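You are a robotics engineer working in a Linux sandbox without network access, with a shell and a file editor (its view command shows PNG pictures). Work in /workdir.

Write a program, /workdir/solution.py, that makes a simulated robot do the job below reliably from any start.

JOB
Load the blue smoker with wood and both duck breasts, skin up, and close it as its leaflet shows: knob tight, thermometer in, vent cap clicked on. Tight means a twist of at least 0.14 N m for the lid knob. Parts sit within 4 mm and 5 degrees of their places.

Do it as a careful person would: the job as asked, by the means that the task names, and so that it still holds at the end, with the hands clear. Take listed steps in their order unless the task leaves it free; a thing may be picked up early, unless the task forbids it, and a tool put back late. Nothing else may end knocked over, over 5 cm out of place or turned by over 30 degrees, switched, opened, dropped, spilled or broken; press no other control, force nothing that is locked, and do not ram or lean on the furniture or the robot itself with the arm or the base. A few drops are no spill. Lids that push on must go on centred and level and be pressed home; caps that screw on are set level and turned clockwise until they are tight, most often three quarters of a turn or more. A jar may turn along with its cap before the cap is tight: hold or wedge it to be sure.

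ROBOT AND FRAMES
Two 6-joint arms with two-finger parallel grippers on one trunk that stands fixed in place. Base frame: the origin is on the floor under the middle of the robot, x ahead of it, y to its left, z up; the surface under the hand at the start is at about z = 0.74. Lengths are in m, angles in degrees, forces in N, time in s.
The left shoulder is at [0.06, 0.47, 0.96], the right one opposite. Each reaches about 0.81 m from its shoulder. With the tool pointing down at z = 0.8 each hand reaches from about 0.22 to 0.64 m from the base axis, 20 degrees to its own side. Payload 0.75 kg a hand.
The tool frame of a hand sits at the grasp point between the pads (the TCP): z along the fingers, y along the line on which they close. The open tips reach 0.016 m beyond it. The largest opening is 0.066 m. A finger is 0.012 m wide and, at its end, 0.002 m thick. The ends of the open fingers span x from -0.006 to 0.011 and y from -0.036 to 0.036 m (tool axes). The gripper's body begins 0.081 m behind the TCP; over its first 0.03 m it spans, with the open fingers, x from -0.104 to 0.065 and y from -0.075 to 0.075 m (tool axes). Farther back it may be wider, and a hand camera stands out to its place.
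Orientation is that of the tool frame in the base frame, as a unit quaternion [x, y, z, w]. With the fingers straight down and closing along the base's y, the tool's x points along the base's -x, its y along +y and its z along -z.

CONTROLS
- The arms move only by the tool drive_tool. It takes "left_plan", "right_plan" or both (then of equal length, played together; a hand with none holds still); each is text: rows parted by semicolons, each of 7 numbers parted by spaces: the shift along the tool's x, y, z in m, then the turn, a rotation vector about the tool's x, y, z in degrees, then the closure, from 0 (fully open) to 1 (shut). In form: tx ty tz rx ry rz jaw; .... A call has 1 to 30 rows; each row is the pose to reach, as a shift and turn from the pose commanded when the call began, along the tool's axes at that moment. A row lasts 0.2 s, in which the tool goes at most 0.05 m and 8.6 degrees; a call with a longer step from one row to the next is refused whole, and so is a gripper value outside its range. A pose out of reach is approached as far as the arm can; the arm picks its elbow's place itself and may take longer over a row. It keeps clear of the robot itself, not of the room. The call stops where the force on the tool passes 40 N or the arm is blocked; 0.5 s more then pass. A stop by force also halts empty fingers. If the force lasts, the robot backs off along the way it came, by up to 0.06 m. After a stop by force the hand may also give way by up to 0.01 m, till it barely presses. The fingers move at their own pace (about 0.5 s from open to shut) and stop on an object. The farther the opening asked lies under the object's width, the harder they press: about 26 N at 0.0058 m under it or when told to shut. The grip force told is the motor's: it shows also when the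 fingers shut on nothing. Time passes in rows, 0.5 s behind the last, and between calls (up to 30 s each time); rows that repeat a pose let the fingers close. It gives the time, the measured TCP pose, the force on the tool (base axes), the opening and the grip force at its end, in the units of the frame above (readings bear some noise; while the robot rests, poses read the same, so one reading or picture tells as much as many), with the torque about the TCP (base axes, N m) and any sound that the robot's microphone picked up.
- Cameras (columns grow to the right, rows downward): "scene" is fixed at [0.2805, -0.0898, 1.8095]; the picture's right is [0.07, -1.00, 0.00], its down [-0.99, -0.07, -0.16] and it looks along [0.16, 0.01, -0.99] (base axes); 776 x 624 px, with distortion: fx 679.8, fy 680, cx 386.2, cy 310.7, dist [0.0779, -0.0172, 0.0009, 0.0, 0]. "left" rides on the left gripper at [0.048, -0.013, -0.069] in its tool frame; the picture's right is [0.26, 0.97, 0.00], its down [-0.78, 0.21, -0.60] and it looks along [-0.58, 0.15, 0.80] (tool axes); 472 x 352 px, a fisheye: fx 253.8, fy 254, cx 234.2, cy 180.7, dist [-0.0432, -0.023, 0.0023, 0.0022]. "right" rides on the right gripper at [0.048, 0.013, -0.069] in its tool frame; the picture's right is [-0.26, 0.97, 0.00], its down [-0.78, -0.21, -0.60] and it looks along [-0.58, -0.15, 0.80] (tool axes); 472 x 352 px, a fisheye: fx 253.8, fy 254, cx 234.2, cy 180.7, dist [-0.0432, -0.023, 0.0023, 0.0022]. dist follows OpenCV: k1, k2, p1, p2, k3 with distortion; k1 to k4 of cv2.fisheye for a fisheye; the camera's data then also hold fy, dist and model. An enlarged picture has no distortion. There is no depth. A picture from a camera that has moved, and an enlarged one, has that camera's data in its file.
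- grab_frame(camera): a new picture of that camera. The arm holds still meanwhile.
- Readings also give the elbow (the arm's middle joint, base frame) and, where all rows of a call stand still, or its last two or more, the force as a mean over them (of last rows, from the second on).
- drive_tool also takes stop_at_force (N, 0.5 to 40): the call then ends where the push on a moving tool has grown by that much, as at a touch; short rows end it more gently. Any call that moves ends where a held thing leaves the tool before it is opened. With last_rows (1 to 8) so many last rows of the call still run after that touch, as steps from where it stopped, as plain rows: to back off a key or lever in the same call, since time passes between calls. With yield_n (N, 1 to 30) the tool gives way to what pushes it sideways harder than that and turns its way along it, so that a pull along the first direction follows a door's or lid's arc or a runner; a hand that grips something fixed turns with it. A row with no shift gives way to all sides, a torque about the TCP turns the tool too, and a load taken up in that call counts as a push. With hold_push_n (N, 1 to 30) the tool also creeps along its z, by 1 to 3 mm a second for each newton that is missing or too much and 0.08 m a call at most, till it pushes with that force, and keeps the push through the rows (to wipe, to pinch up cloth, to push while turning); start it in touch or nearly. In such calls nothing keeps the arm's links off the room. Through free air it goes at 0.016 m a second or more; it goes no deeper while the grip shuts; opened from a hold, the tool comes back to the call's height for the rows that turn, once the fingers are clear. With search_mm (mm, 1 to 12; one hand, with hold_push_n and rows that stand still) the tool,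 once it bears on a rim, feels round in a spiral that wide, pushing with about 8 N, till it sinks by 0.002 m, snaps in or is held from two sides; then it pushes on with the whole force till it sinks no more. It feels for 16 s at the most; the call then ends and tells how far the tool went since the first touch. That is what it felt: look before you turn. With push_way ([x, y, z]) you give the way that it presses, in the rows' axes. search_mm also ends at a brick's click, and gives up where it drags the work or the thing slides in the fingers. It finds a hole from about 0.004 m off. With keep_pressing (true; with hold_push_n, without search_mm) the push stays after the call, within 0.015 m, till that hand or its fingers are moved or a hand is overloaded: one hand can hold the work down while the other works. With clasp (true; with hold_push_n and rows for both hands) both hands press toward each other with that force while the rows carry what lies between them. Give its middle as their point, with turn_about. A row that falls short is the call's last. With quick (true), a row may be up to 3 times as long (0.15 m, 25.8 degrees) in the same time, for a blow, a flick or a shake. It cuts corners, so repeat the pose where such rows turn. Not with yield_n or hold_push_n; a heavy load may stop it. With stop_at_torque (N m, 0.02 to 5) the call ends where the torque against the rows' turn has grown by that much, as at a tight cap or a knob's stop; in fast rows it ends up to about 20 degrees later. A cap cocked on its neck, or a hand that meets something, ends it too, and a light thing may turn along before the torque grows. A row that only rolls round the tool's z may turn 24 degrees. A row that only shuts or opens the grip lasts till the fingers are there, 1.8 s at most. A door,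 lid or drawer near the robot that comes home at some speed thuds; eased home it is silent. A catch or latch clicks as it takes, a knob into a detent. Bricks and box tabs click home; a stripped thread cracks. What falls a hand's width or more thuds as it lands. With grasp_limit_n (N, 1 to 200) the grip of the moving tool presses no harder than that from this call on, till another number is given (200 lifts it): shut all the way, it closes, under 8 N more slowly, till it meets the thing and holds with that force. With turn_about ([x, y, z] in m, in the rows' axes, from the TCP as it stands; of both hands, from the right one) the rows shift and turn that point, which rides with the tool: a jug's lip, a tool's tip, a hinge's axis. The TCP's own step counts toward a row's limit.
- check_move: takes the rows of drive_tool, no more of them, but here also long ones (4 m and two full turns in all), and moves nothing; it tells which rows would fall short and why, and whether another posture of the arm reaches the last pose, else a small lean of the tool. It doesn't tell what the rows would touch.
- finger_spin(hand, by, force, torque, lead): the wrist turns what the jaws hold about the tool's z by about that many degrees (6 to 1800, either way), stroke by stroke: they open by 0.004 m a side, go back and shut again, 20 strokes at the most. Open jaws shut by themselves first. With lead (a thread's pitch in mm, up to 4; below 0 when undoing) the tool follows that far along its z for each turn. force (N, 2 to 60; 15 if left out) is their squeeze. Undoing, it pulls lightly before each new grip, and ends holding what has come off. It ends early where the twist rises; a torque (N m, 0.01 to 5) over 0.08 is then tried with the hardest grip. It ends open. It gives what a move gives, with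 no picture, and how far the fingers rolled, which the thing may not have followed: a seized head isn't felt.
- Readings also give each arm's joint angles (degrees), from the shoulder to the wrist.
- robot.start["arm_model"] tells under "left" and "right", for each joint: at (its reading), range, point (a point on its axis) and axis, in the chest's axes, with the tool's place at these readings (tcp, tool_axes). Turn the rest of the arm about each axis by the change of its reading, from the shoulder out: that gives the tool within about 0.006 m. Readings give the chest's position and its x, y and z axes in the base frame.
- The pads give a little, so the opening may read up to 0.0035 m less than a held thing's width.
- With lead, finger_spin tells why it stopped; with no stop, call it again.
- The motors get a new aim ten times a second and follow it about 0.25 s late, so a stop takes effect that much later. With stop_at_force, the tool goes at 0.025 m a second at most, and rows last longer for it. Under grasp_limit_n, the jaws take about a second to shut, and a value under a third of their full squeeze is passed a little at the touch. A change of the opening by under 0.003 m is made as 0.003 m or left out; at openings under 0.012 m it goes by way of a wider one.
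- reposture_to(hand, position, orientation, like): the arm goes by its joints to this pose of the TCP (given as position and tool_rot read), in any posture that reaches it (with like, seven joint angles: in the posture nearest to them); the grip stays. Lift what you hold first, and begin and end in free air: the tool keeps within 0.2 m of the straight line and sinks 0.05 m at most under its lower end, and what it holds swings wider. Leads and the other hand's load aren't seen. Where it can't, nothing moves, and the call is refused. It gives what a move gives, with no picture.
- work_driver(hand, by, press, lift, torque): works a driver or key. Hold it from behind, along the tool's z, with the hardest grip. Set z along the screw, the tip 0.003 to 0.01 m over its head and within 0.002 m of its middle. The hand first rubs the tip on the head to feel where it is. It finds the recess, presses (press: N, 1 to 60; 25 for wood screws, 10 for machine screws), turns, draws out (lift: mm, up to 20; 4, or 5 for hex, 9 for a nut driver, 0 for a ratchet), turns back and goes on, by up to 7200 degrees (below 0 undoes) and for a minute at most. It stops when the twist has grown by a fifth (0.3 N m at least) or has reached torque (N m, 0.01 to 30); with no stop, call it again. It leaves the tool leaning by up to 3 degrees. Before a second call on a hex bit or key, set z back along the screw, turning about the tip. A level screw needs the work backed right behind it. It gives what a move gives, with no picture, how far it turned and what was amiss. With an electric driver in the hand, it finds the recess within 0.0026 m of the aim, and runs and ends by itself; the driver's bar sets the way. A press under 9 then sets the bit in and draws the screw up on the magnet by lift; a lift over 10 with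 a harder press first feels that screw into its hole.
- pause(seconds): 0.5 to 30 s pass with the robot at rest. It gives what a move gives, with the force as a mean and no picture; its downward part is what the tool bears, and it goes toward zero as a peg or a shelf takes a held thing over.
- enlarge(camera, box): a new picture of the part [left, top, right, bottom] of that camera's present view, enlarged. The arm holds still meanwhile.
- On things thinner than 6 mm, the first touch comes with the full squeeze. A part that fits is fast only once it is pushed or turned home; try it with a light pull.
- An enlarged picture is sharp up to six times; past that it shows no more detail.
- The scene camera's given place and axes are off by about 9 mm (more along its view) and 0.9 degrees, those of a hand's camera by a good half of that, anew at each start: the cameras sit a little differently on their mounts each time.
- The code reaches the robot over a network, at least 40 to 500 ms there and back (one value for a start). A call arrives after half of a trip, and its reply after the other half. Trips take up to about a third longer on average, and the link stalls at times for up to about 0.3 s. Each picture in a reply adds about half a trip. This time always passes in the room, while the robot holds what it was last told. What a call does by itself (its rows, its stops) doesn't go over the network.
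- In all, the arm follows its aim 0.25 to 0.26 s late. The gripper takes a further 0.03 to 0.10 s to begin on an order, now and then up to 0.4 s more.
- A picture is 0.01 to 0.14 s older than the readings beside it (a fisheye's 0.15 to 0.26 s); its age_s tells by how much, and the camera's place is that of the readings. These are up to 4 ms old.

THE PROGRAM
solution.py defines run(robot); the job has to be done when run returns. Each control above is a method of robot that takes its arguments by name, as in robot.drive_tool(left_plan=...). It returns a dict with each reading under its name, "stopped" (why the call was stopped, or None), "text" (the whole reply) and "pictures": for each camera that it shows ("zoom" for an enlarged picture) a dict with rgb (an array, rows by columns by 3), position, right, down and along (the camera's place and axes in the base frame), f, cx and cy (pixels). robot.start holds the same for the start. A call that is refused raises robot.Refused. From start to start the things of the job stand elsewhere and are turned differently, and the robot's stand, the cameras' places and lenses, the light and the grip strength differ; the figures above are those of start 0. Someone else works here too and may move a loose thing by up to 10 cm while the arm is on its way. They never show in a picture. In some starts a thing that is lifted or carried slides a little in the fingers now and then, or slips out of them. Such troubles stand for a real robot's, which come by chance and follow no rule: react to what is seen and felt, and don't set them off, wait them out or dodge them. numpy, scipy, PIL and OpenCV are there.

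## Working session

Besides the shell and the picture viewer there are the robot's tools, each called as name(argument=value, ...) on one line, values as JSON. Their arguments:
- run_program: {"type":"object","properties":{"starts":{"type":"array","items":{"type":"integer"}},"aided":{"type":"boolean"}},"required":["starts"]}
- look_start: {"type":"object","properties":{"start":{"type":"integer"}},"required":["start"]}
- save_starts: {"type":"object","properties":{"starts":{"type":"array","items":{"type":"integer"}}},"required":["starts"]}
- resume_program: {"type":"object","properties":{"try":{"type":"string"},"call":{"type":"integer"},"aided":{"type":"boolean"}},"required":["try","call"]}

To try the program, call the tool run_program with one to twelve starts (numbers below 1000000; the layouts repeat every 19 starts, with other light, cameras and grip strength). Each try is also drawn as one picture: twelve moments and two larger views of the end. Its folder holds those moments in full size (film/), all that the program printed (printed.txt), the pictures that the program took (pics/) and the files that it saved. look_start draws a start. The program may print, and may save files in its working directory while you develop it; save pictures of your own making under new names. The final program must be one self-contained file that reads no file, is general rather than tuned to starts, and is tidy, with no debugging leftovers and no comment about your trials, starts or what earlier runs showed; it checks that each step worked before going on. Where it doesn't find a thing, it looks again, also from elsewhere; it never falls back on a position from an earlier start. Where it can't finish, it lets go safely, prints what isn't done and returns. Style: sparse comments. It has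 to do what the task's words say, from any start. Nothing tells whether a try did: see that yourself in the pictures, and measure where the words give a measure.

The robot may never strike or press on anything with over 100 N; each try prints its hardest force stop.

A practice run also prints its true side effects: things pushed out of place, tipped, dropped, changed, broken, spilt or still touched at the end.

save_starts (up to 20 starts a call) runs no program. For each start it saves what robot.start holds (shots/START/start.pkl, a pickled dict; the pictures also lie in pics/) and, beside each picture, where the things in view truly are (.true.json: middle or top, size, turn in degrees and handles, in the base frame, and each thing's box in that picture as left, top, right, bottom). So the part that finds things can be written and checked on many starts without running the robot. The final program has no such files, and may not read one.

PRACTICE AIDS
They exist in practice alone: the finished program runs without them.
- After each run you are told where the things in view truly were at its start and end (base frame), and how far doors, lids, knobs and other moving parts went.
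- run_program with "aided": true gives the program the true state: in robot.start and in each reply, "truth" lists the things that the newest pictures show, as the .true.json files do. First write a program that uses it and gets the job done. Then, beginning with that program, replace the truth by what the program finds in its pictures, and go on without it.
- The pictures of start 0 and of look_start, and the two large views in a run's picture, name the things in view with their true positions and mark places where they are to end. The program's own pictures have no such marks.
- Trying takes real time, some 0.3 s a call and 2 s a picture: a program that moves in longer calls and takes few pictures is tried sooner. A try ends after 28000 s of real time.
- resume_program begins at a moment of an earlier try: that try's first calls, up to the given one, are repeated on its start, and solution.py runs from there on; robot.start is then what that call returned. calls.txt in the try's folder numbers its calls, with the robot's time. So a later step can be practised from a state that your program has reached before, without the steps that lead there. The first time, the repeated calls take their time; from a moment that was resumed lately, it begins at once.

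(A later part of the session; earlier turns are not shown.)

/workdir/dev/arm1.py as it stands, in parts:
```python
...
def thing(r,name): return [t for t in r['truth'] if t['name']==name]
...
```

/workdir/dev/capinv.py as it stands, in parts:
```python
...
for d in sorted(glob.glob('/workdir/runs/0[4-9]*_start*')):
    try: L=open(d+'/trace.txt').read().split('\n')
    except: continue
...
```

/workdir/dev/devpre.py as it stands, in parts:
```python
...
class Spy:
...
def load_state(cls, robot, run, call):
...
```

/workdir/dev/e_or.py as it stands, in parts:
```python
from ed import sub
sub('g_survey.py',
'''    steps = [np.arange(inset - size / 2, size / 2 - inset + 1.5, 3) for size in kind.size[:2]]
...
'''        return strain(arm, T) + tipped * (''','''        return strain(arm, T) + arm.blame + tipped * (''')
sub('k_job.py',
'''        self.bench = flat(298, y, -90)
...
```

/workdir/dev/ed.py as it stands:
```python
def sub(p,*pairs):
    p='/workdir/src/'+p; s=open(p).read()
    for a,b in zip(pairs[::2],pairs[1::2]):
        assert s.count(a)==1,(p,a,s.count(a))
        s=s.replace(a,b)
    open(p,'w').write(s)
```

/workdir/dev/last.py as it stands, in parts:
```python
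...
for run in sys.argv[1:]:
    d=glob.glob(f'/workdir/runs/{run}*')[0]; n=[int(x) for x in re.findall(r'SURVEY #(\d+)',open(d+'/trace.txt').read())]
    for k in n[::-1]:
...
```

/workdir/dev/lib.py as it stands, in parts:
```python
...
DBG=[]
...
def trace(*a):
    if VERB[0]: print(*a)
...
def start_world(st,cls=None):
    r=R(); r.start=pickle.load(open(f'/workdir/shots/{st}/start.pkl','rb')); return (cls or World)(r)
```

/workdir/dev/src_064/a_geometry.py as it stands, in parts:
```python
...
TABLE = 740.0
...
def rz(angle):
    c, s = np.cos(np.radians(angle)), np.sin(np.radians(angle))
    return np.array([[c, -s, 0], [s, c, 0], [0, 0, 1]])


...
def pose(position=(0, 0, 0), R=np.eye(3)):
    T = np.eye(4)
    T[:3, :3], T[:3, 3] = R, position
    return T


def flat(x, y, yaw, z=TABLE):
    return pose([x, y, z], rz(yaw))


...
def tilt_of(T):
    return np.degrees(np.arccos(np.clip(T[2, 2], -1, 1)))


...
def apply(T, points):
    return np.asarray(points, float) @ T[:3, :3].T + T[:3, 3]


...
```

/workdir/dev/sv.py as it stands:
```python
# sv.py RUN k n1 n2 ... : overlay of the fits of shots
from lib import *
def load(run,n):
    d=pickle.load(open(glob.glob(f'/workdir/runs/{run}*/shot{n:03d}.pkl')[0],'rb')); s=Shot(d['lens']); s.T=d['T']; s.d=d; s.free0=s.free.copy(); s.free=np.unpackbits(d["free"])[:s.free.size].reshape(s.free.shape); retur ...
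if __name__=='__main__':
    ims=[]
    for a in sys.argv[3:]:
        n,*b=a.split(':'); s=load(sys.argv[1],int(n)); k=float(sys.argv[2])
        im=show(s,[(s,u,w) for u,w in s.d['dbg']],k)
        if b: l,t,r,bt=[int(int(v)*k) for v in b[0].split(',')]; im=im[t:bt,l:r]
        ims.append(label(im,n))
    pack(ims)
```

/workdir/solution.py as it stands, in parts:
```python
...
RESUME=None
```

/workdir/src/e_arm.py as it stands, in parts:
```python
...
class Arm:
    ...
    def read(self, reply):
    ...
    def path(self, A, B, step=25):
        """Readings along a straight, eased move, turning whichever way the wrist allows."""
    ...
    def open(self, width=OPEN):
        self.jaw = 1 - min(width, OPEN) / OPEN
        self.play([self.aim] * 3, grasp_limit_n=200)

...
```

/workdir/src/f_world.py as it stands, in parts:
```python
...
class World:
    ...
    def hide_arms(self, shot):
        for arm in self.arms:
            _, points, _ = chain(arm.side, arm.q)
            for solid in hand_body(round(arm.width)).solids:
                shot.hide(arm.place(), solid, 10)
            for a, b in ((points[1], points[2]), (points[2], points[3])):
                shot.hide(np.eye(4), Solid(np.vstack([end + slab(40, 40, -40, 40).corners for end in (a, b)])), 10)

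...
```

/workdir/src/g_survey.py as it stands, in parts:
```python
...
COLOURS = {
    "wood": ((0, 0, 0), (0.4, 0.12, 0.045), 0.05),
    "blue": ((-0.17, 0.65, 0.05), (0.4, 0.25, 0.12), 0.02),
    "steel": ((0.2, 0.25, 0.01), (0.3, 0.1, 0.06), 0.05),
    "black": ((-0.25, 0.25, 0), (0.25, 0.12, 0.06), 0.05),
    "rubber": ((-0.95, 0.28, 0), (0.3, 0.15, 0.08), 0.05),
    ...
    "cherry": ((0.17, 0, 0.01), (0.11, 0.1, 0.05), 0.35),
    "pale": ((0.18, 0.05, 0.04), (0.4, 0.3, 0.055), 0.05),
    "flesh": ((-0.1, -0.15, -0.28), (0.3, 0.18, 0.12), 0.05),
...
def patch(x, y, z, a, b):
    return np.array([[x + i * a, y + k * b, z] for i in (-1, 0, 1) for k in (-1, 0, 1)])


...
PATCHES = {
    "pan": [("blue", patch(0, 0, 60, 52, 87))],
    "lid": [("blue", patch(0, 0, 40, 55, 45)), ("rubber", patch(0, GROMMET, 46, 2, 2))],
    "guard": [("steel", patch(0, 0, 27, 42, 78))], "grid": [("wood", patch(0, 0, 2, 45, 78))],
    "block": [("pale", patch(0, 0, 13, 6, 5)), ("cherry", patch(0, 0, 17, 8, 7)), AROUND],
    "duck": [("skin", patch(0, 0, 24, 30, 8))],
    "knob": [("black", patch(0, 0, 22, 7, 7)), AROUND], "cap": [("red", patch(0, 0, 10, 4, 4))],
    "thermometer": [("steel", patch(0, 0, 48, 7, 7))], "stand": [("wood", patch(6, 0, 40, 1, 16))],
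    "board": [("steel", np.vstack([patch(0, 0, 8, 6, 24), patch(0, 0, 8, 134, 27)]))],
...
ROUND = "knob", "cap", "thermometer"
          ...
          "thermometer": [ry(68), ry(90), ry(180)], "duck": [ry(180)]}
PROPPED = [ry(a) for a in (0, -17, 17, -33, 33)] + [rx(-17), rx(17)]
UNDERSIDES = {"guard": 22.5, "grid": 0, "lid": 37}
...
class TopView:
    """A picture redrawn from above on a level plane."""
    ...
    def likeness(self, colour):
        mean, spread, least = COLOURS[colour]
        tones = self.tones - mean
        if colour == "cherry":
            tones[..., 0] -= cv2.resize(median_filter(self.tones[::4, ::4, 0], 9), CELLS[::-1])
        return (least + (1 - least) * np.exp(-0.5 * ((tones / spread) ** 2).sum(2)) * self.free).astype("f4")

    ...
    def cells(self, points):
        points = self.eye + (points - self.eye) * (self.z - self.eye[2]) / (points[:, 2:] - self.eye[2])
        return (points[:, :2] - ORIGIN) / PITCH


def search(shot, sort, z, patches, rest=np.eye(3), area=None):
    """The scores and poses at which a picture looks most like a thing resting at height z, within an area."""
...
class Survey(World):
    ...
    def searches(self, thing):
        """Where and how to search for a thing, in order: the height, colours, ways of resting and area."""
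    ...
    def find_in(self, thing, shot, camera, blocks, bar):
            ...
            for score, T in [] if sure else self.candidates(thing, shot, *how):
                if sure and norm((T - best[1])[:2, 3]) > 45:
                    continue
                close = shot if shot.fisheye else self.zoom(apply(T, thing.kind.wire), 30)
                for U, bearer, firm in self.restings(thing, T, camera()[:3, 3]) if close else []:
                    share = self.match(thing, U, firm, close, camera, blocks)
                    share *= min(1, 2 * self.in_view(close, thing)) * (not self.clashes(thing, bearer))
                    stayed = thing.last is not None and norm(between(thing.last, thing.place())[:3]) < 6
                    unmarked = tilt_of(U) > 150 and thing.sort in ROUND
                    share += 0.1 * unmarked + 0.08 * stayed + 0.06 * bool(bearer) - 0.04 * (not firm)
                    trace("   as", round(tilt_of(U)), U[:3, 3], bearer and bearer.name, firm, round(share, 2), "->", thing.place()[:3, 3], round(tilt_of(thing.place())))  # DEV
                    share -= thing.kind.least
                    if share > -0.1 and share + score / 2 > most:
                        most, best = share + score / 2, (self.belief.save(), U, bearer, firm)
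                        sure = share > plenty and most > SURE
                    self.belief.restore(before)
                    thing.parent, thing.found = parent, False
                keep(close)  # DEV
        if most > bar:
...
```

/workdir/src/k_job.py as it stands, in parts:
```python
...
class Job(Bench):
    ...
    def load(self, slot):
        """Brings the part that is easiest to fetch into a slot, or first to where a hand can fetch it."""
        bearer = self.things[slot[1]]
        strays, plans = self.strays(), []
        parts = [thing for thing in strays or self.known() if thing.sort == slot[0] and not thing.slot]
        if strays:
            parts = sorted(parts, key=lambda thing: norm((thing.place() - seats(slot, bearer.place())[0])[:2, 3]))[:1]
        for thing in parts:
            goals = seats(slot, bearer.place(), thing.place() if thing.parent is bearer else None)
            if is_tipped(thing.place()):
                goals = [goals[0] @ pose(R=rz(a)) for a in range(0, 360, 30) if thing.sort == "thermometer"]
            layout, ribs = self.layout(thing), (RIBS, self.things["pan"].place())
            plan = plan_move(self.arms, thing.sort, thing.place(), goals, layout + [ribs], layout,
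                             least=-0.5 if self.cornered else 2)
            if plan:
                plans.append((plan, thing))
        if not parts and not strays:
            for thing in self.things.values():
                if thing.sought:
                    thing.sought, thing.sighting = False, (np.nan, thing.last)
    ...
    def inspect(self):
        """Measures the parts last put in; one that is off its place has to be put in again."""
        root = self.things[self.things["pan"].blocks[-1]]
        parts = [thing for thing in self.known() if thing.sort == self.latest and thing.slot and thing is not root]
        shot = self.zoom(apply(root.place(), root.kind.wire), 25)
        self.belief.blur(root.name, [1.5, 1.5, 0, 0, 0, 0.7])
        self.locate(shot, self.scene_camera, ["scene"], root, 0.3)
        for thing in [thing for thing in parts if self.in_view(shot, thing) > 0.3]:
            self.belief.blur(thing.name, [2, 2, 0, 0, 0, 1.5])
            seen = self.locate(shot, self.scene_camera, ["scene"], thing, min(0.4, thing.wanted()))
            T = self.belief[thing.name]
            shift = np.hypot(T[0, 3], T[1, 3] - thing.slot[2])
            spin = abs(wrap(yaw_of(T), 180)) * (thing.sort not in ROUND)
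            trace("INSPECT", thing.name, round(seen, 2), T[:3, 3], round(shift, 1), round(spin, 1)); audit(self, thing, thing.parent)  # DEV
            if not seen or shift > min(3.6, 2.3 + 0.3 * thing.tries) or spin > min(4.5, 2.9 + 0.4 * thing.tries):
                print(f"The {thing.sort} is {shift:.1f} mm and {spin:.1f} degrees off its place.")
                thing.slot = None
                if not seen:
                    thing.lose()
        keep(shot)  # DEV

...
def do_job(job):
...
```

View /workdir/dev/v.png

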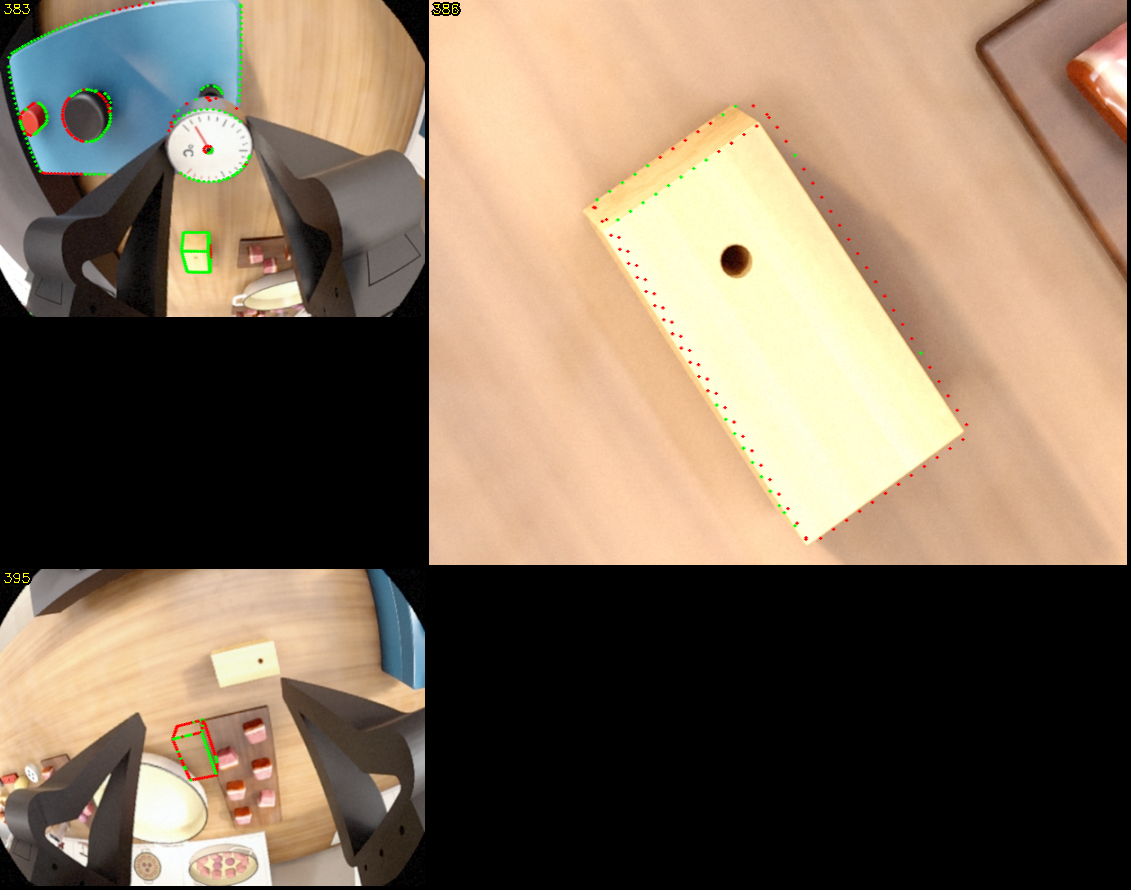

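```bash
cd /workdir/dev; cat lib.py | head -50; cat > stone.py <<'EOF'
from sv import *
import re
DBG.clear() if hasattr(DBG,'clear') else 0
out=[]
for d in sorted(glob.glob('/workdir/runs/06[3-7]*_start*'))+sorted(glob.glob('/workdir/runs/05[489]*_start*')):
    run=os.path.basename(d)
    n=[int(x) for x in re.findall(r'SURVEY #(\d+)',open(d+'/trace.txt').read())]
    for k in n[3:4]:
        try: s=load(run,k)
        except IndexError: continue
        st=s.d['state'].get('stand')
        if not st: continue
        s.free=s.free0
        v=TopView(s,TABLE+40); c=np.rint(v.cells(apply(st[1],patch(6,0,40,1,16)))).astype(int)
        t=np.median(v.tones[c[:,0],c[:,1]],0); out.append(t)
        print(run[-3:],t.round(2),'like %.2f'%np.mean(v.likeness('wood')[c[:,0],c[:,1]]),end=' | ')
out=np.array(out); print(); print(out.mean(0),out.std(0),out.min(0),out.max(0))
EOF
python3 stone.py
```

```text
import glob,pickle,sys,json
DBG=[]
for _f in sorted(glob.glob('/workdir/src/[a-y]_*.py')): exec(compile(open(_f).read(),_f,'exec'))
np.set_printoptions(precision=2,suppress=True,linewidth=170)
NAMES={'smoker pan':'pan','cherry wood block':'block','drip guard':'guard','wire smoker grid':'grid','cured duck breast':'duck','smoker lid':'lid','lid thermometer':'thermometer','lid knob':'knob','vent cap':'cap','thermometer stand':'stand','narrow meat board':'board'}
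def tpose(t): return flat(t['centre'][0]*1000,t['centre'][1]*1000,t['yaw'],t['foot_top_z'][0]*1000)
def readT(r,h): return pose(np.array(r[h+'_position'])*1000,Rotation.from_quat(r[h+'_tool_rot']).as_matrix())
def readq(r,h):
    side=1 if h=='left' else -1
    q=np.array(r[h+'_joint angles'])[[0,1,3,4,5,6]]*[-side,1,1,-side,1,-side]
    J=jacobian(side,q)/.04; e=between(fk(side,q),readT(r,h))/.04
    return q+np.linalg.solve(J.T@J+np.eye(6)/.035**2,J.T@e)
def show(shot,dbg=(),k=1,gamma=.65,mask=False,crop=0):
    im=(255*(shot.lens['rgb'][:,:,::-1]/255)**gamma).astype('u1')
    if mask: im[shot.free==0]=im[shot.free==0]//2+np.array([60,0,60],'u1')
    im=cv2.resize(im,None,fx=k,fy=k,interpolation=cv2.INTER_CUBIC if k>1 else cv2.INTER_AREA); U=[]
    for s,u,w in dbg:
        if s is not shot: continue
        U.append(u)
        for x,a in zip(u,w): cv2.circle(im,(int((x[0]+.5)*k*8-4),int((x[1]+.5)*k*8-4)),8,(0,255,0) if a>.3 else (0,0,255),-1,cv2.LINE_AA,3)
    if crop and U:
        U=np.vstack(U)*k; lo=np.maximum(0,U.min(0)-crop).astype(int); hi=(U.max(0)+crop).astype(int); im=im[lo[1]:hi[1],lo[0]:hi[0]]
    return im
def pack(ims,W=1500,out='/workdir/dev/v.png'):
    rows=[];cur=[]
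    for i in ims:
        if cur and sum(x.shape[1]+4 for x in cur)+i.shape[1]>W: rows.append(cur);cur=[]
        cur.append(i)
    rows.append(cur); o=[]
    for r in rows:
        H=max(x.shape[0] for x in r); o.append(np.hstack([np.pad(x,((0,H+4-x.shape[0]),(0,4),(0,0))) for x in r]))
    W=max(m.shape[1] for m in o); cv2.imwrite(out,np.vstack([np.pad(m,((0,0),(0,W-m.shape[1]),(0,0))) for m in o]))
def label(im,t):
    im=np.ascontiguousarray(im); cv2.putText(im,t,(3,13),0,.45,(0,0,0),3); cv2.putText(im,t,(3,13),0,.45,(0,255,255),1); return im
exec(open('/workdir/dev/devpre.py').read())
VERB=[0]; np.set_printoptions(precision=2)
def trace(*a):
    if VERB[0]: print(*a)
def keep(shot): pass
World.focus=None
class R: pass
def start_world(st,cls=None):
    r=R(); r.start=pickle.load(open(f'/workdir/shots/{st}/start.pkl','rb')); return (cls or World)(r)
211 [ 0.13 -0.02  0.03] like 0.74 | 212 [-0.   -0.1   0.02] like 0.67 | 213 [ 0.07 -0.05  0.03] like 0.73 | 214 [0.1  0.02 0.01] like 0.65 | 215 [-0.07 -0.1   0.01] like 0.48 | 216 [0.12 0.02 0.01] like 0.68 | 217 [-0.01 -0.16 -0.  ] like 0.43 | 218 [-0.06 -0.06  0.02] like 0.70 | 219 [-0.12 -0.12  0.01] like 0.44 | 220 [ 0.02 -0.04  0.02] like 0.82 | 221 [-0.1  -0.11 -0.01] like 0.52 | 222 [-0.02 -0.03  0.02] like 0.87 | 223 [-0.11 -0.07 -0.01] like 0.50 | 224 [ 0.12 -0.    0.02] like 0.68 | 225 [-0.17 -0.05 -0.01] like 0.67 | 226 [ 0.12 -0.02  0.02] like 0.82 | 227 [-0.13 -0.15 -0.01] like 0.51 | 228 [-0.05 -0.07  0.01] like 0.73 | 229 [-0.05 -0.14 -0.01] like 0.46 | 230 [-0.04 -0.12 -0.01] like 0.64 | 231 [ 0.1  -0.01  0.03] like 0.81 | 232 [0.08 0.   0.02] like 0.65 | 233 [-0.12 -0.11  0.02] like 0.46 | 234 [-0.22 -0.12 -0.01] like 0.33 | 235 [ 0.06 -0.04  0.02] like 0.80 | 236 [ 0.01 -0.04  0.02] like 0.73 | 237 [-0.2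  -0.14 -0.  ] like 0.38 | 238 [-0.09 -0.11 -0.02] like 0.51 | 239 [0.05 0.02 0.02] like 0.45 | 240 [-0.09 -0.1   0.  ] like 0.52 | 241 [-0.03 -0.07  0.01] like 0.63 | 242 [-0.18 -0.04 -0.01] like 0.67 | 243 [ 0.08 -0.03  0.02] like 0.79 | 244 [-0.05 -0.08 -0.  ] like 0.64 | 245 [0.09 0.04 0.01] like 0.57 | 246 [-0.09 -0.13  0.01] like 0.39 | 247 [-0.05 -0.08  0.01] like 0.67 | 248 [-0.03 -0.07  0.01] like 0.80 | 249 [ 0.09 -0.03  0.01] like 0.63 | 250 [ 0.1  -0.08  0.03] like 0.65 | 251 [0.23 0.17 0.02] like 0.38 | 252 [-0.17 -0.17  0.  ] like 0.27 | 253 [-0.2  -0.04 -0.01] like 0.40 | 254 [0.12 0.03 0.02] like 0.65 | 255 [ 0.08 -0.    0.01] like 0.71 | 256 [-0.02 -0.04  0.02] like 0.73 | 257 [-0.11 -0.1  -0.01] like 0.53 | 258 [ 0.12 -0.04  0.03] like 0.74 | 258 [ 0.1  -0.04  0.03] like 0.74 | 259 [-0.13 -0.11  0.02] like 0.43 | 260 [-0.13 -0.13 -0.01] like 0.46 | 261 [-0.12 -0.08 -0.02] like 0.60 | 262 [ 0.05 -0.06  0.02] like 0.70 | 263 [-0.06 -0.04  0.01] like 0.87 | 264 [ 0.13 -0.    0.03] like 0.49 | 265 [-0.07 -0.13 -0.01] like 0.47 | 266 [-0.18 -0.14 -0.  ] like 0.34 | 267 [ 0.01 -0.05  0.01] like 0.65 | 268 [ 0.13 -0.03  0.02] like 0.64 | 276 [-0.13 -0.14 -0.01] like 0.42 | 171 [-0.07 -0.09  0.01] like 0.54 | 176 [-0.11 -0.18  0.01] like 0.33 | 177 [-0.14 -0.06 -0.01] like 0.66 | 178 [ 0.04 -0.03  0.02] like 0.75 | 179 [-0.05 -0.13  0.01] like 0.42 | 180 [-0.06 -0.08  0.02] like 0.67 | 181 [-0.1  -0.12  0.01] like 0.46 | 182 [ 0.1  -0.02  0.03] like 0.55 | 183 [-0.1  -0.13 -0.02] like 0.35 | 184 [-0.05 -0.08  0.02] like 0.65 | 185 [-0.1  -0.44 -0.3 ] like 0.22 | 186 [ 0.08 -0.04  0.02] like 0.80 | 
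[-0.02 -0.07  0.  ] [0.1  0.07 0.04] [-0.22 -0.44 -0.3 ] [0.23 0.17 0.03]
```

```bash
cd /workdir/dev; cat > stone2.py <<'EOF'
from sv import *
import re
COLOURS['pine']=((0.08,0,0.02),(0.4,0.2,0.05),0.1)
runs=[os.path.basename(d) for d in sorted(glob.glob('/workdir/runs/06[367]*_start*'))]
for run in runs:
    d='/workdir/runs/'+run; txt=open(d+'/trace.txt').read()
    if 'GRASP thermometer' not in txt: continue
    tail=txt[txt.rindex('GRASP thermometer'):]
    n=[int(x) for x in re.findall(r'SURVEY #(\d+)',tail)]
    try: s=load(run,n[0])
    except IndexError: continue
    DBG.clear()
    T=s.d['state']['stand'][1] if run[-3:]!='267' else flat(346,-366,-90)
    s.free=s.free0
    v=TopView(s,TABLE+40); c=np.rint(v.cells(apply(T,patch(6,0,40,1,16)))).astype(int)
    t=np.median(v.tones[c[:,0],c[:,1]],0); o=[]
    area=lambda p,_: norm(p-T[:2,3],axis=2)<140
    for col in('wood','pine'):
        r=search(s,'stand',TABLE,[(col,patch(6,0,40,1,16))],np.eye(3),area)
        k=[i for i,(sc,U) in enumerate(r) if norm((U-T)[:2,3])<8]
        o.append('%s %s/%.2f'%(k[:1],'%.2f'%r[k[0]][0] if k else '-',max([sc for i,(sc,U) in enumerate(r) if i not in k],default=0)))
    print(run[-3:],t.round(2),*o)
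EOF
python3 stone2.py
```

```text
211 [ 0.25 -0.01  0.04] [0] 0.58/0.54 [0] 0.72/0.51
212 [ 0.25 -0.02  0.04] [1] 0.53/0.57 [0] 0.66/0.50
213 [ 0.18 -0.02  0.04] [0] 0.60/0.40 [0] 0.73/0.37
214 [ 0.17 -0.01  0.03] [0] 0.65/0.42 [0] 0.74/0.40
215 [ 0.06 -0.05  0.03] [0] 0.69/0.44 [0] 0.75/0.48
216 [0.18 0.   0.03] [0] 0.63/0.38 [0] 0.71/0.36
217 [ 0.16 -0.01  0.04] [0] 0.64/0.47 [0] 0.76/0.46
218 [ 0.06 -0.03  0.03] [0] 0.65/0.42 [0] 0.73/0.44
219 [ 0.04 -0.06  0.03] [0] 0.61/0.53 [0] 0.70/0.60
220 [ 0.18 -0.02  0.05] [0] 0.58/0.44 [0] 0.71/0.50
221 [ 0.12 -0.02  0.04] [0] 0.57/0.42 [0] 0.68/0.38
222 [ 0.07 -0.01  0.03] [0] 0.67/0.45 [0] 0.74/0.48
247 [ 0.14 -0.02  0.04] [0] 0.64/0.45 [0] 0.76/0.42
248 [0.16 0.   0.04] [0] 0.72/0.55 [0] 0.80/0.56
249 [0.17 0.   0.04] [0] 0.66/0.46 [0] 0.78/0.53
250 [ 0.25 -0.02  0.05] [1] 0.51/0.51 [0] 0.65/0.46
251 [ 0.18 -0.02  0.05] [0] 0.59/0.47 [0] 0.72/0.46
252 [-0.03 -0.15  0.04] [1] 0.45/0.45 [0] 0.65/0.41
253 [0.19 0.16 0.15] [] -/0.44 [] -/0.45
254 [ 0.19 -0.    0.04] [0] 0.60/0.38 [0] 0.71/0.36
255 [0.17 0.01 0.04] [0] 0.54/0.37 [0] 0.66/0.37
256 [ 0.1  -0.03  0.03] [0] 0.69/0.48 [0] 0.76/0.43
257 [ 0.07 -0.05  0.03] [0] 0.68/0.49 [0] 0.77/0.44
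258 [ 0.22 -0.02  0.04] [0] 0.65/0.50 [0] 0.78/0.54
259 [-0.02 -0.1   0.04] [0] 0.55/0.40 [0] 0.68/0.38
260 [ 0.12 -0.02  0.03] [0] 0.67/0.53 [0] 0.78/0.61
261 [ 0.06 -0.04  0.02] [0] 0.71/0.41 [0] 0.78/0.43
262 [ 0.24 -0.02  0.06] [2] 0.47/0.53 [0] 0.62/0.48
263 [0.09 0.   0.03] [0] 0.66/0.41 [0] 0.73/0.39
264 [ 0.23 -0.01  0.05] [0] 0.55/0.44 [0] 0.69/0.43
265 [ 0.11 -0.02  0.03] [0] 0.74/0.48 [0] 0.80/0.43
266 [ 0.07 -0.08  0.04] [0] 0.65/0.50 [0] 0.80/0.45
267 [0.21 0.12 0.14] [] -/0.42 [3] 0.35/0.39
268 [ 0.2  -0.02  0.03] [0] 0.65/0.43 [0] 0.74/0.40
```

```bash
cd /workdir/dev; sed -i "s/^COLOURS\['pine'\].*/COLOURS['pine']=((0.15,0.02,0.06),(0.4,0.22,0.085),0.05)/; s/for col in('wood','pine')/for col in('pine',)/" stone2.py; python3 stone2.py | tr '\n' '|' ; cat > stone3.py <<'EOF'
from lib import *
COLOURS['pine']=((0.15,0.02,0.06),(0.4,0.22,0.085),0.05)
for d in sorted(glob.glob('/workdir/shots/*/start.pkl'))[:40]:
    st=d.split('/')[-2]; w=start_world(st,Survey); DBG.clear()
    tr=json.load(open(glob.glob(f'/workdir/shots/{st}/**/*scene*.true.json',recursive=True)[0]))
    tr=tr if isinstance(tr,list) else tr.get('things',tr)
    t=[x for x in tr if 'stand' in x['name']]
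    if not t: continue
    P=np.array(t[0].get('centre',t[0].get('middle')))[:2]*1000
    s=w.overview; w.hide_arms(s); o=[]
    for col in('wood','pine'):
        PATCHES['stand']=[(col,patch(6,0,40,1,16))]
        z,full,rests,area=list(w.searches(w.things['stand']))[0]
        r=search(s,'stand',z,full,np.eye(3),None)
        k=[i for i,(sc,U) in enumerate(r) if norm(U[:2,3]-P)<40]
        o.append('%s %s/%.2f'%(k[:1],'%.2f'%r[k[0]][0] if k else '-',max([sc for i,(sc,U) in enumerate(r) if i not in k],default=0)))
    print(st,*o,end=' | ')
EOF
python3 stone3.py
```

```text
211 [ 0.25 -0.01  0.04] [0] 0.76/0.46|212 [ 0.25 -0.02  0.04] [0] 0.70/0.44|213 [ 0.18 -0.02  0.04] [0] 0.75/0.38|214 [ 0.17 -0.01  0.03] [0] 0.73/0.40|215 [ 0.06 -0.05  0.03] [0] 0.72/0.46|216 [0.18 0.   0.03] [0] 0.70/0.35|217 [ 0.16 -0.01  0.04] [0] 0.78/0.48|218 [ 0.06 -0.03  0.03] [0] 0.70/0.43|219 [ 0.04 -0.06  0.03] [0] 0.67/0.57|220 [ 0.18 -0.02  0.05] [0] 0.75/0.50|221 [ 0.12 -0.02  0.04] [0] 0.70/0.36|222 [ 0.07 -0.01  0.03] [0] 0.71/0.46|247 [ 0.14 -0.02  0.04] [0] 0.78/0.42|248 [0.16 0.   0.04] [0] 0.79/0.52|249 [0.17 0.   0.04] [0] 0.79/0.52|250 [ 0.25 -0.02  0.05] [0] 0.71/0.41|251 [ 0.18 -0.02  0.05] [0] 0.76/0.42|252 [-0.03 -0.15  0.04] [0] 0.64/0.37|253 [0.19 0.16 0.15] [0] 0.54/0.45|254 [ 0.19 -0.    0.04] [0] 0.73/0.36|255 [0.17 0.01 0.04] [0] 0.70/0.36|256 [ 0.1  -0.03  0.03] [0] 0.74/0.42|257 [ 0.07 -0.05  0.03] [0] 0.73/0.42|258 [ 0.22 -0.02  0.04] [0] 0.79/0.55|259 [-0.02 -0.1   0.04] [0] 0.64/0.38|260 [ 0.12 -0.02  0.03] [0] 0.77/0.60|261 [ 0.06 -0.04  0.02] [0] 0.73/0.40|262 [ 0.24 -0.02  0.06] [0] 0.70/0.43|263 [0.09 0.   0.03] [0] 0.72/0.38|264 [ 0.23 -0.01  0.05] [0] 0.75/0.42|265 [ 0.11 -0.02  0.03] [0] 0.76/0.42|266 [ 0.07 -0.08  0.04] [0] 0.78/0.45|267 [0.21 0.12 0.14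] [0] 0.60/0.36|268 [ 0.2  -0.02  0.03] [0] 0.73/0.36|0 [] -/0.00 [] -/0.00 | 1 [0] 0.46/0.00 [0] 0.48/0.00 | 10 [] -/0.00 [] -/0.00 | 11 [0] 0.35/0.00 [0] 0.35/0.00 | 12 [0] 0.58/0.00 [0] 0.57/0.00 | 13 [] -/0.00 [] -/0.00 | 14 [0] 0.32/0.00 [0] 0.35/0.00 | 15 [] -/0.21 [] -/0.23 | 16 [0] 0.48/0.00 [0] 0.47/0.00 | 17 [0] 0.39/0.00 [0] 0.39/0.00 | 18 [0] 0.48/0.00 [0] 0.50/0.00 | 19 [0] 0.49/0.00 [0] 0.47/0.00 | 2 [] -/0.00 [] -/0.00 | 20 [0] 0.47/0.00 [0] 0.50/0.00 | 21 [] -/0.00 [] -/0.00 | 22 [] -/0.00 [] -/0.00 | 23 [0] 0.23/0.00 [0] 0.26/0.00 | 24 [] -/0.00 [] -/0.00 | 25 [0] 0.25/0.00 [0] 0.25/0.00 | 26 [0] 0.42/0.00 [0] 0.41/0.00 | 27 [] -/0.00 [] -/0.00 | 28 [] -/0.00 [] -/0.00 | 29 [0] 0.46/0.00 [0] 0.48/0.00 | 3 [] -/0.00 [] -/0.00 | 30 [] -/0.00 [] -/0.00 | 31 [0] 0.55/0.20 [0] 0.50/0.16 | 32 [0] 0.60/0.00 [0] 0.56/0.00 | 33 [0] 0.58/0.00 [0] 0.56/0.00 | 34 [0] 0.22/0.00 [0] 0.25/0.00 | 35 [0] 0.39/0.00 [0] 0.37/0.15 | 36 [0] 0.50/0.00 [0] 0.45/0.00 | 37 [0] 0.57/0.00 [0] 0.54/0.00 | 38 [0] 0.55/0.00 [0] 0.55/0.00 | 39 [0] 0.37/0.00 [0] 0.35/0.00 | 4 [] -/0.00 [] -/0.00 | 40 [0] 0.54/0.20 [0] 0.52/0.17 | 41 [0] 0.60/0.00 [0] 0.58/0.00 | 42 [0] 0.48/0.00 [0] 0.50/0.00 | 43 [] -/0.00 [] -/0.00 | 44 [0] 0.50/0.00 [0] 0.51/0.00 | 
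```

```bash
cd /workdir/dev; cp -r ../src src_067; python3 - <<'EOF'
from ed import sub
sub('g_survey.py',
'''    "pale": (''','''    "pine": ((0.15, 0.02, 0.06), (0.4, 0.22, 0.085), 0.05),
    "pale": (''',
'''"stand": [("wood", patch(6, 0, 40, 1, 16))]''','''"stand": [("pine", patch(6, 0, 40, 1, 16))]''',
'''                    unmarked = tilt_of(U) > 150 and thing.sort in ROUND
                    share += 0.1 * unmarked + 0.08 * stayed + 0.06 * bool(bearer) - 0.04 * (not firm)
''','''                    share += 0.08 * stayed + 0.06 * bool(bearer) - 0.04 * (not firm)
                    share += INVERTED.get(thing.sort, 0) * (tilt_of(U) > 150)
''',
'''PROPPED = [''','''INVERTED = {"cap": 0.22, "knob": 0.1, "thermometer": 0.1}  # bonuses, as the upright outline fits these as well
PROPPED = [''')
sub('k_job.py',
'''        for thing in parts:
            goals =''','''        for thing in parts:
            if thing.sort == "cap" and thing.parent is bearer:  # it sits cocked, and only the table levels it again
                self.presses = 0
                continue
            goals =''',
'''            if not seen or shift > min(3.6, 2.3 + 0.3 * thing.tries) or spin > min(4.5, 2.9 + 0.4 * thing.tries):
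''','''            tries = 5 if thing.sort == "cap" and not self.presses else thing.tries  # the press rights a slight cock
            if not seen or shift > min(3.6, 2.3 + 0.3 * tries) or spin > min(4.5, 2.9 + 0.4 * tries):
''')
EOF
grep -n "presses" ../src/*.py; grep -n "def sub" -A12 ed.py; cat build.sh; cat main_a.py; ls main_*.py; cat main_h.py
```

```text
../src/k_job.py:297:    latest, tight, presses, twists, returns = None, False, 0, 0, 0
../src/k_job.py:317:                self.presses = 0
../src/k_job.py:373:            tries = 5 if thing.sort == "cap" and not self.presses else thing.tries  # the press rights a slight cock
../src/k_job.py:461:        elif self.things["cap"].slot and self.presses < (1 if self.snapped() else 4):
../src/k_job.py:463:            self.presses += 1
1:def sub(p,*pairs):
2-    p='/workdir/src/'+p; s=open(p).read()
3-    for a,b in zip(pairs[::2],pairs[1::2]):
4-        assert s.count(a)==1,(p,a,s.count(a))
5-        s=s.replace(a,b)
6-    open(p,'w').write(s)
#!/bin/bash
# build.sh [dev main [RUN CALL]]  -> solution.py ; without argument the final file
cd /workdir
if [ -n "$1" ]; then cat src/[a-y]_*.py dev/devpre.py dev/$1 > solution.py; if [ -n "$2" ]; then echo "RESUME=('$2',$3)" >> solution.py; else echo "RESUME=None" >> solution.py; fi; else cat src/[a-z]_*.py | grep -v '# DEV$' > solution.py; fi
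python3 -c "import ast;ast.parse(open('/workdir/solution.py').read())" && wc -l solution.py

def run(robot):
    robot=Spy(robot)
    j=_JOB[0]=load_state(Job,robot,*RESUME) if RESUME else Job(robot)
    do_job(j); trace('END real',round(time.time()-_T0),'cpu',round(time.process_time()))
main_a.py
main_b.py
main_d.py
main_f.py
main_g.py
main_h.py
main_k.py
main_l.py
main_r.py
main_s.py
main_x.py

# forced drops of each duck somewhere on its way; stops before the lid
class Dropper(Job):
    def carry(s, arm, goal, margin):
        end = goal @ s.belief[arm.held.name]
        near = norm((end - s.things['pan'].place())[:2, 3]) < 60
        if arm.held.name not in s.plan or not near: return super().carry(arm, goal, margin)
        go = arm.go; share = s.plan.pop(arm.held.name)
        def cut(T, step=25, **k):
            if step != 20: return go(T, step, **k)
            path = arm.path(arm.place(), T, 6)
            go(arm.place(path[int(share * (len(path) - 1))]), 20)
            trace('FORCED DROP', 'duck', share, arm.held.place()[:3, 3]); arm.open(arm.hold.release); arm.shut(200); raise Stopped('forced drop of the duck')
        arm.go = cut
        try: super().carry(arm, goal, margin)
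        finally: del arm.go
    def load(s, slot):
        if slot[0] == 'lid': raise SystemExit
        return super().load(slot)
def run(robot):
    robot=Spy(robot)
    j=_JOB[0]=load_state(Dropper,robot,*RESUME) if RESUME else Dropper(robot)
    rng = np.random.default_rng(int(abs(robot.start['left_position'][0] * 1e4 + robot.start['right_position'][1] * 1e6)) + 1)
    j.plan = {} if RESUME else {name: round(rng.uniform(0.05, 0.95), 2) for name in ('duck 1', 'duck 2')}
    trace('PLAN', j.plan)
    try: do_job(j)
    except SystemExit: print('Ducks are in.'); j.park_arms()
    trace('END real',round(time.time()-_T0),'cpu',round(time.process_time()))
```

```bash
cd /workdir/dev; cat > main_c.py <<'EOF'

# the cap is first set down off the collar's middle
class Cocker(Job):
    def put(s, arm, parent, goal, via=()):
        if parent and arm.held.sort == 'cap' and s.plan is not None:
            trace('FORCED OFFSET', s.plan); goal = pose(s.plan) @ goal; s.plan = None
        return super().put(arm, parent, goal, via)
def run(robot):
    robot=Spy(robot)
    j=_JOB[0]=load_state(Cocker,robot,*RESUME) if RESUME else Cocker(robot)
    rng = np.random.default_rng(int(abs(robot.start['left_position'][0] * 1e4 + robot.start['right_position'][1] * 1e6)) + 1)
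    j.plan = None if RESUME else rng.uniform(3.2, 5.5) * rz(rng.uniform(0, 360))[:, 0]
    do_job(j); trace('END real',round(time.time()-_T0),'cpu',round(time.process_time()))
EOF
./build.sh main_c.py; rm -rf /workdir/runs/0[0-5]*/pics /workdir/runs/06[0-5]*/pics; df -h /workdir | tail -1
```

```text
2570 solution.py
/dev/vda        252G   58G   25G  71% /
```

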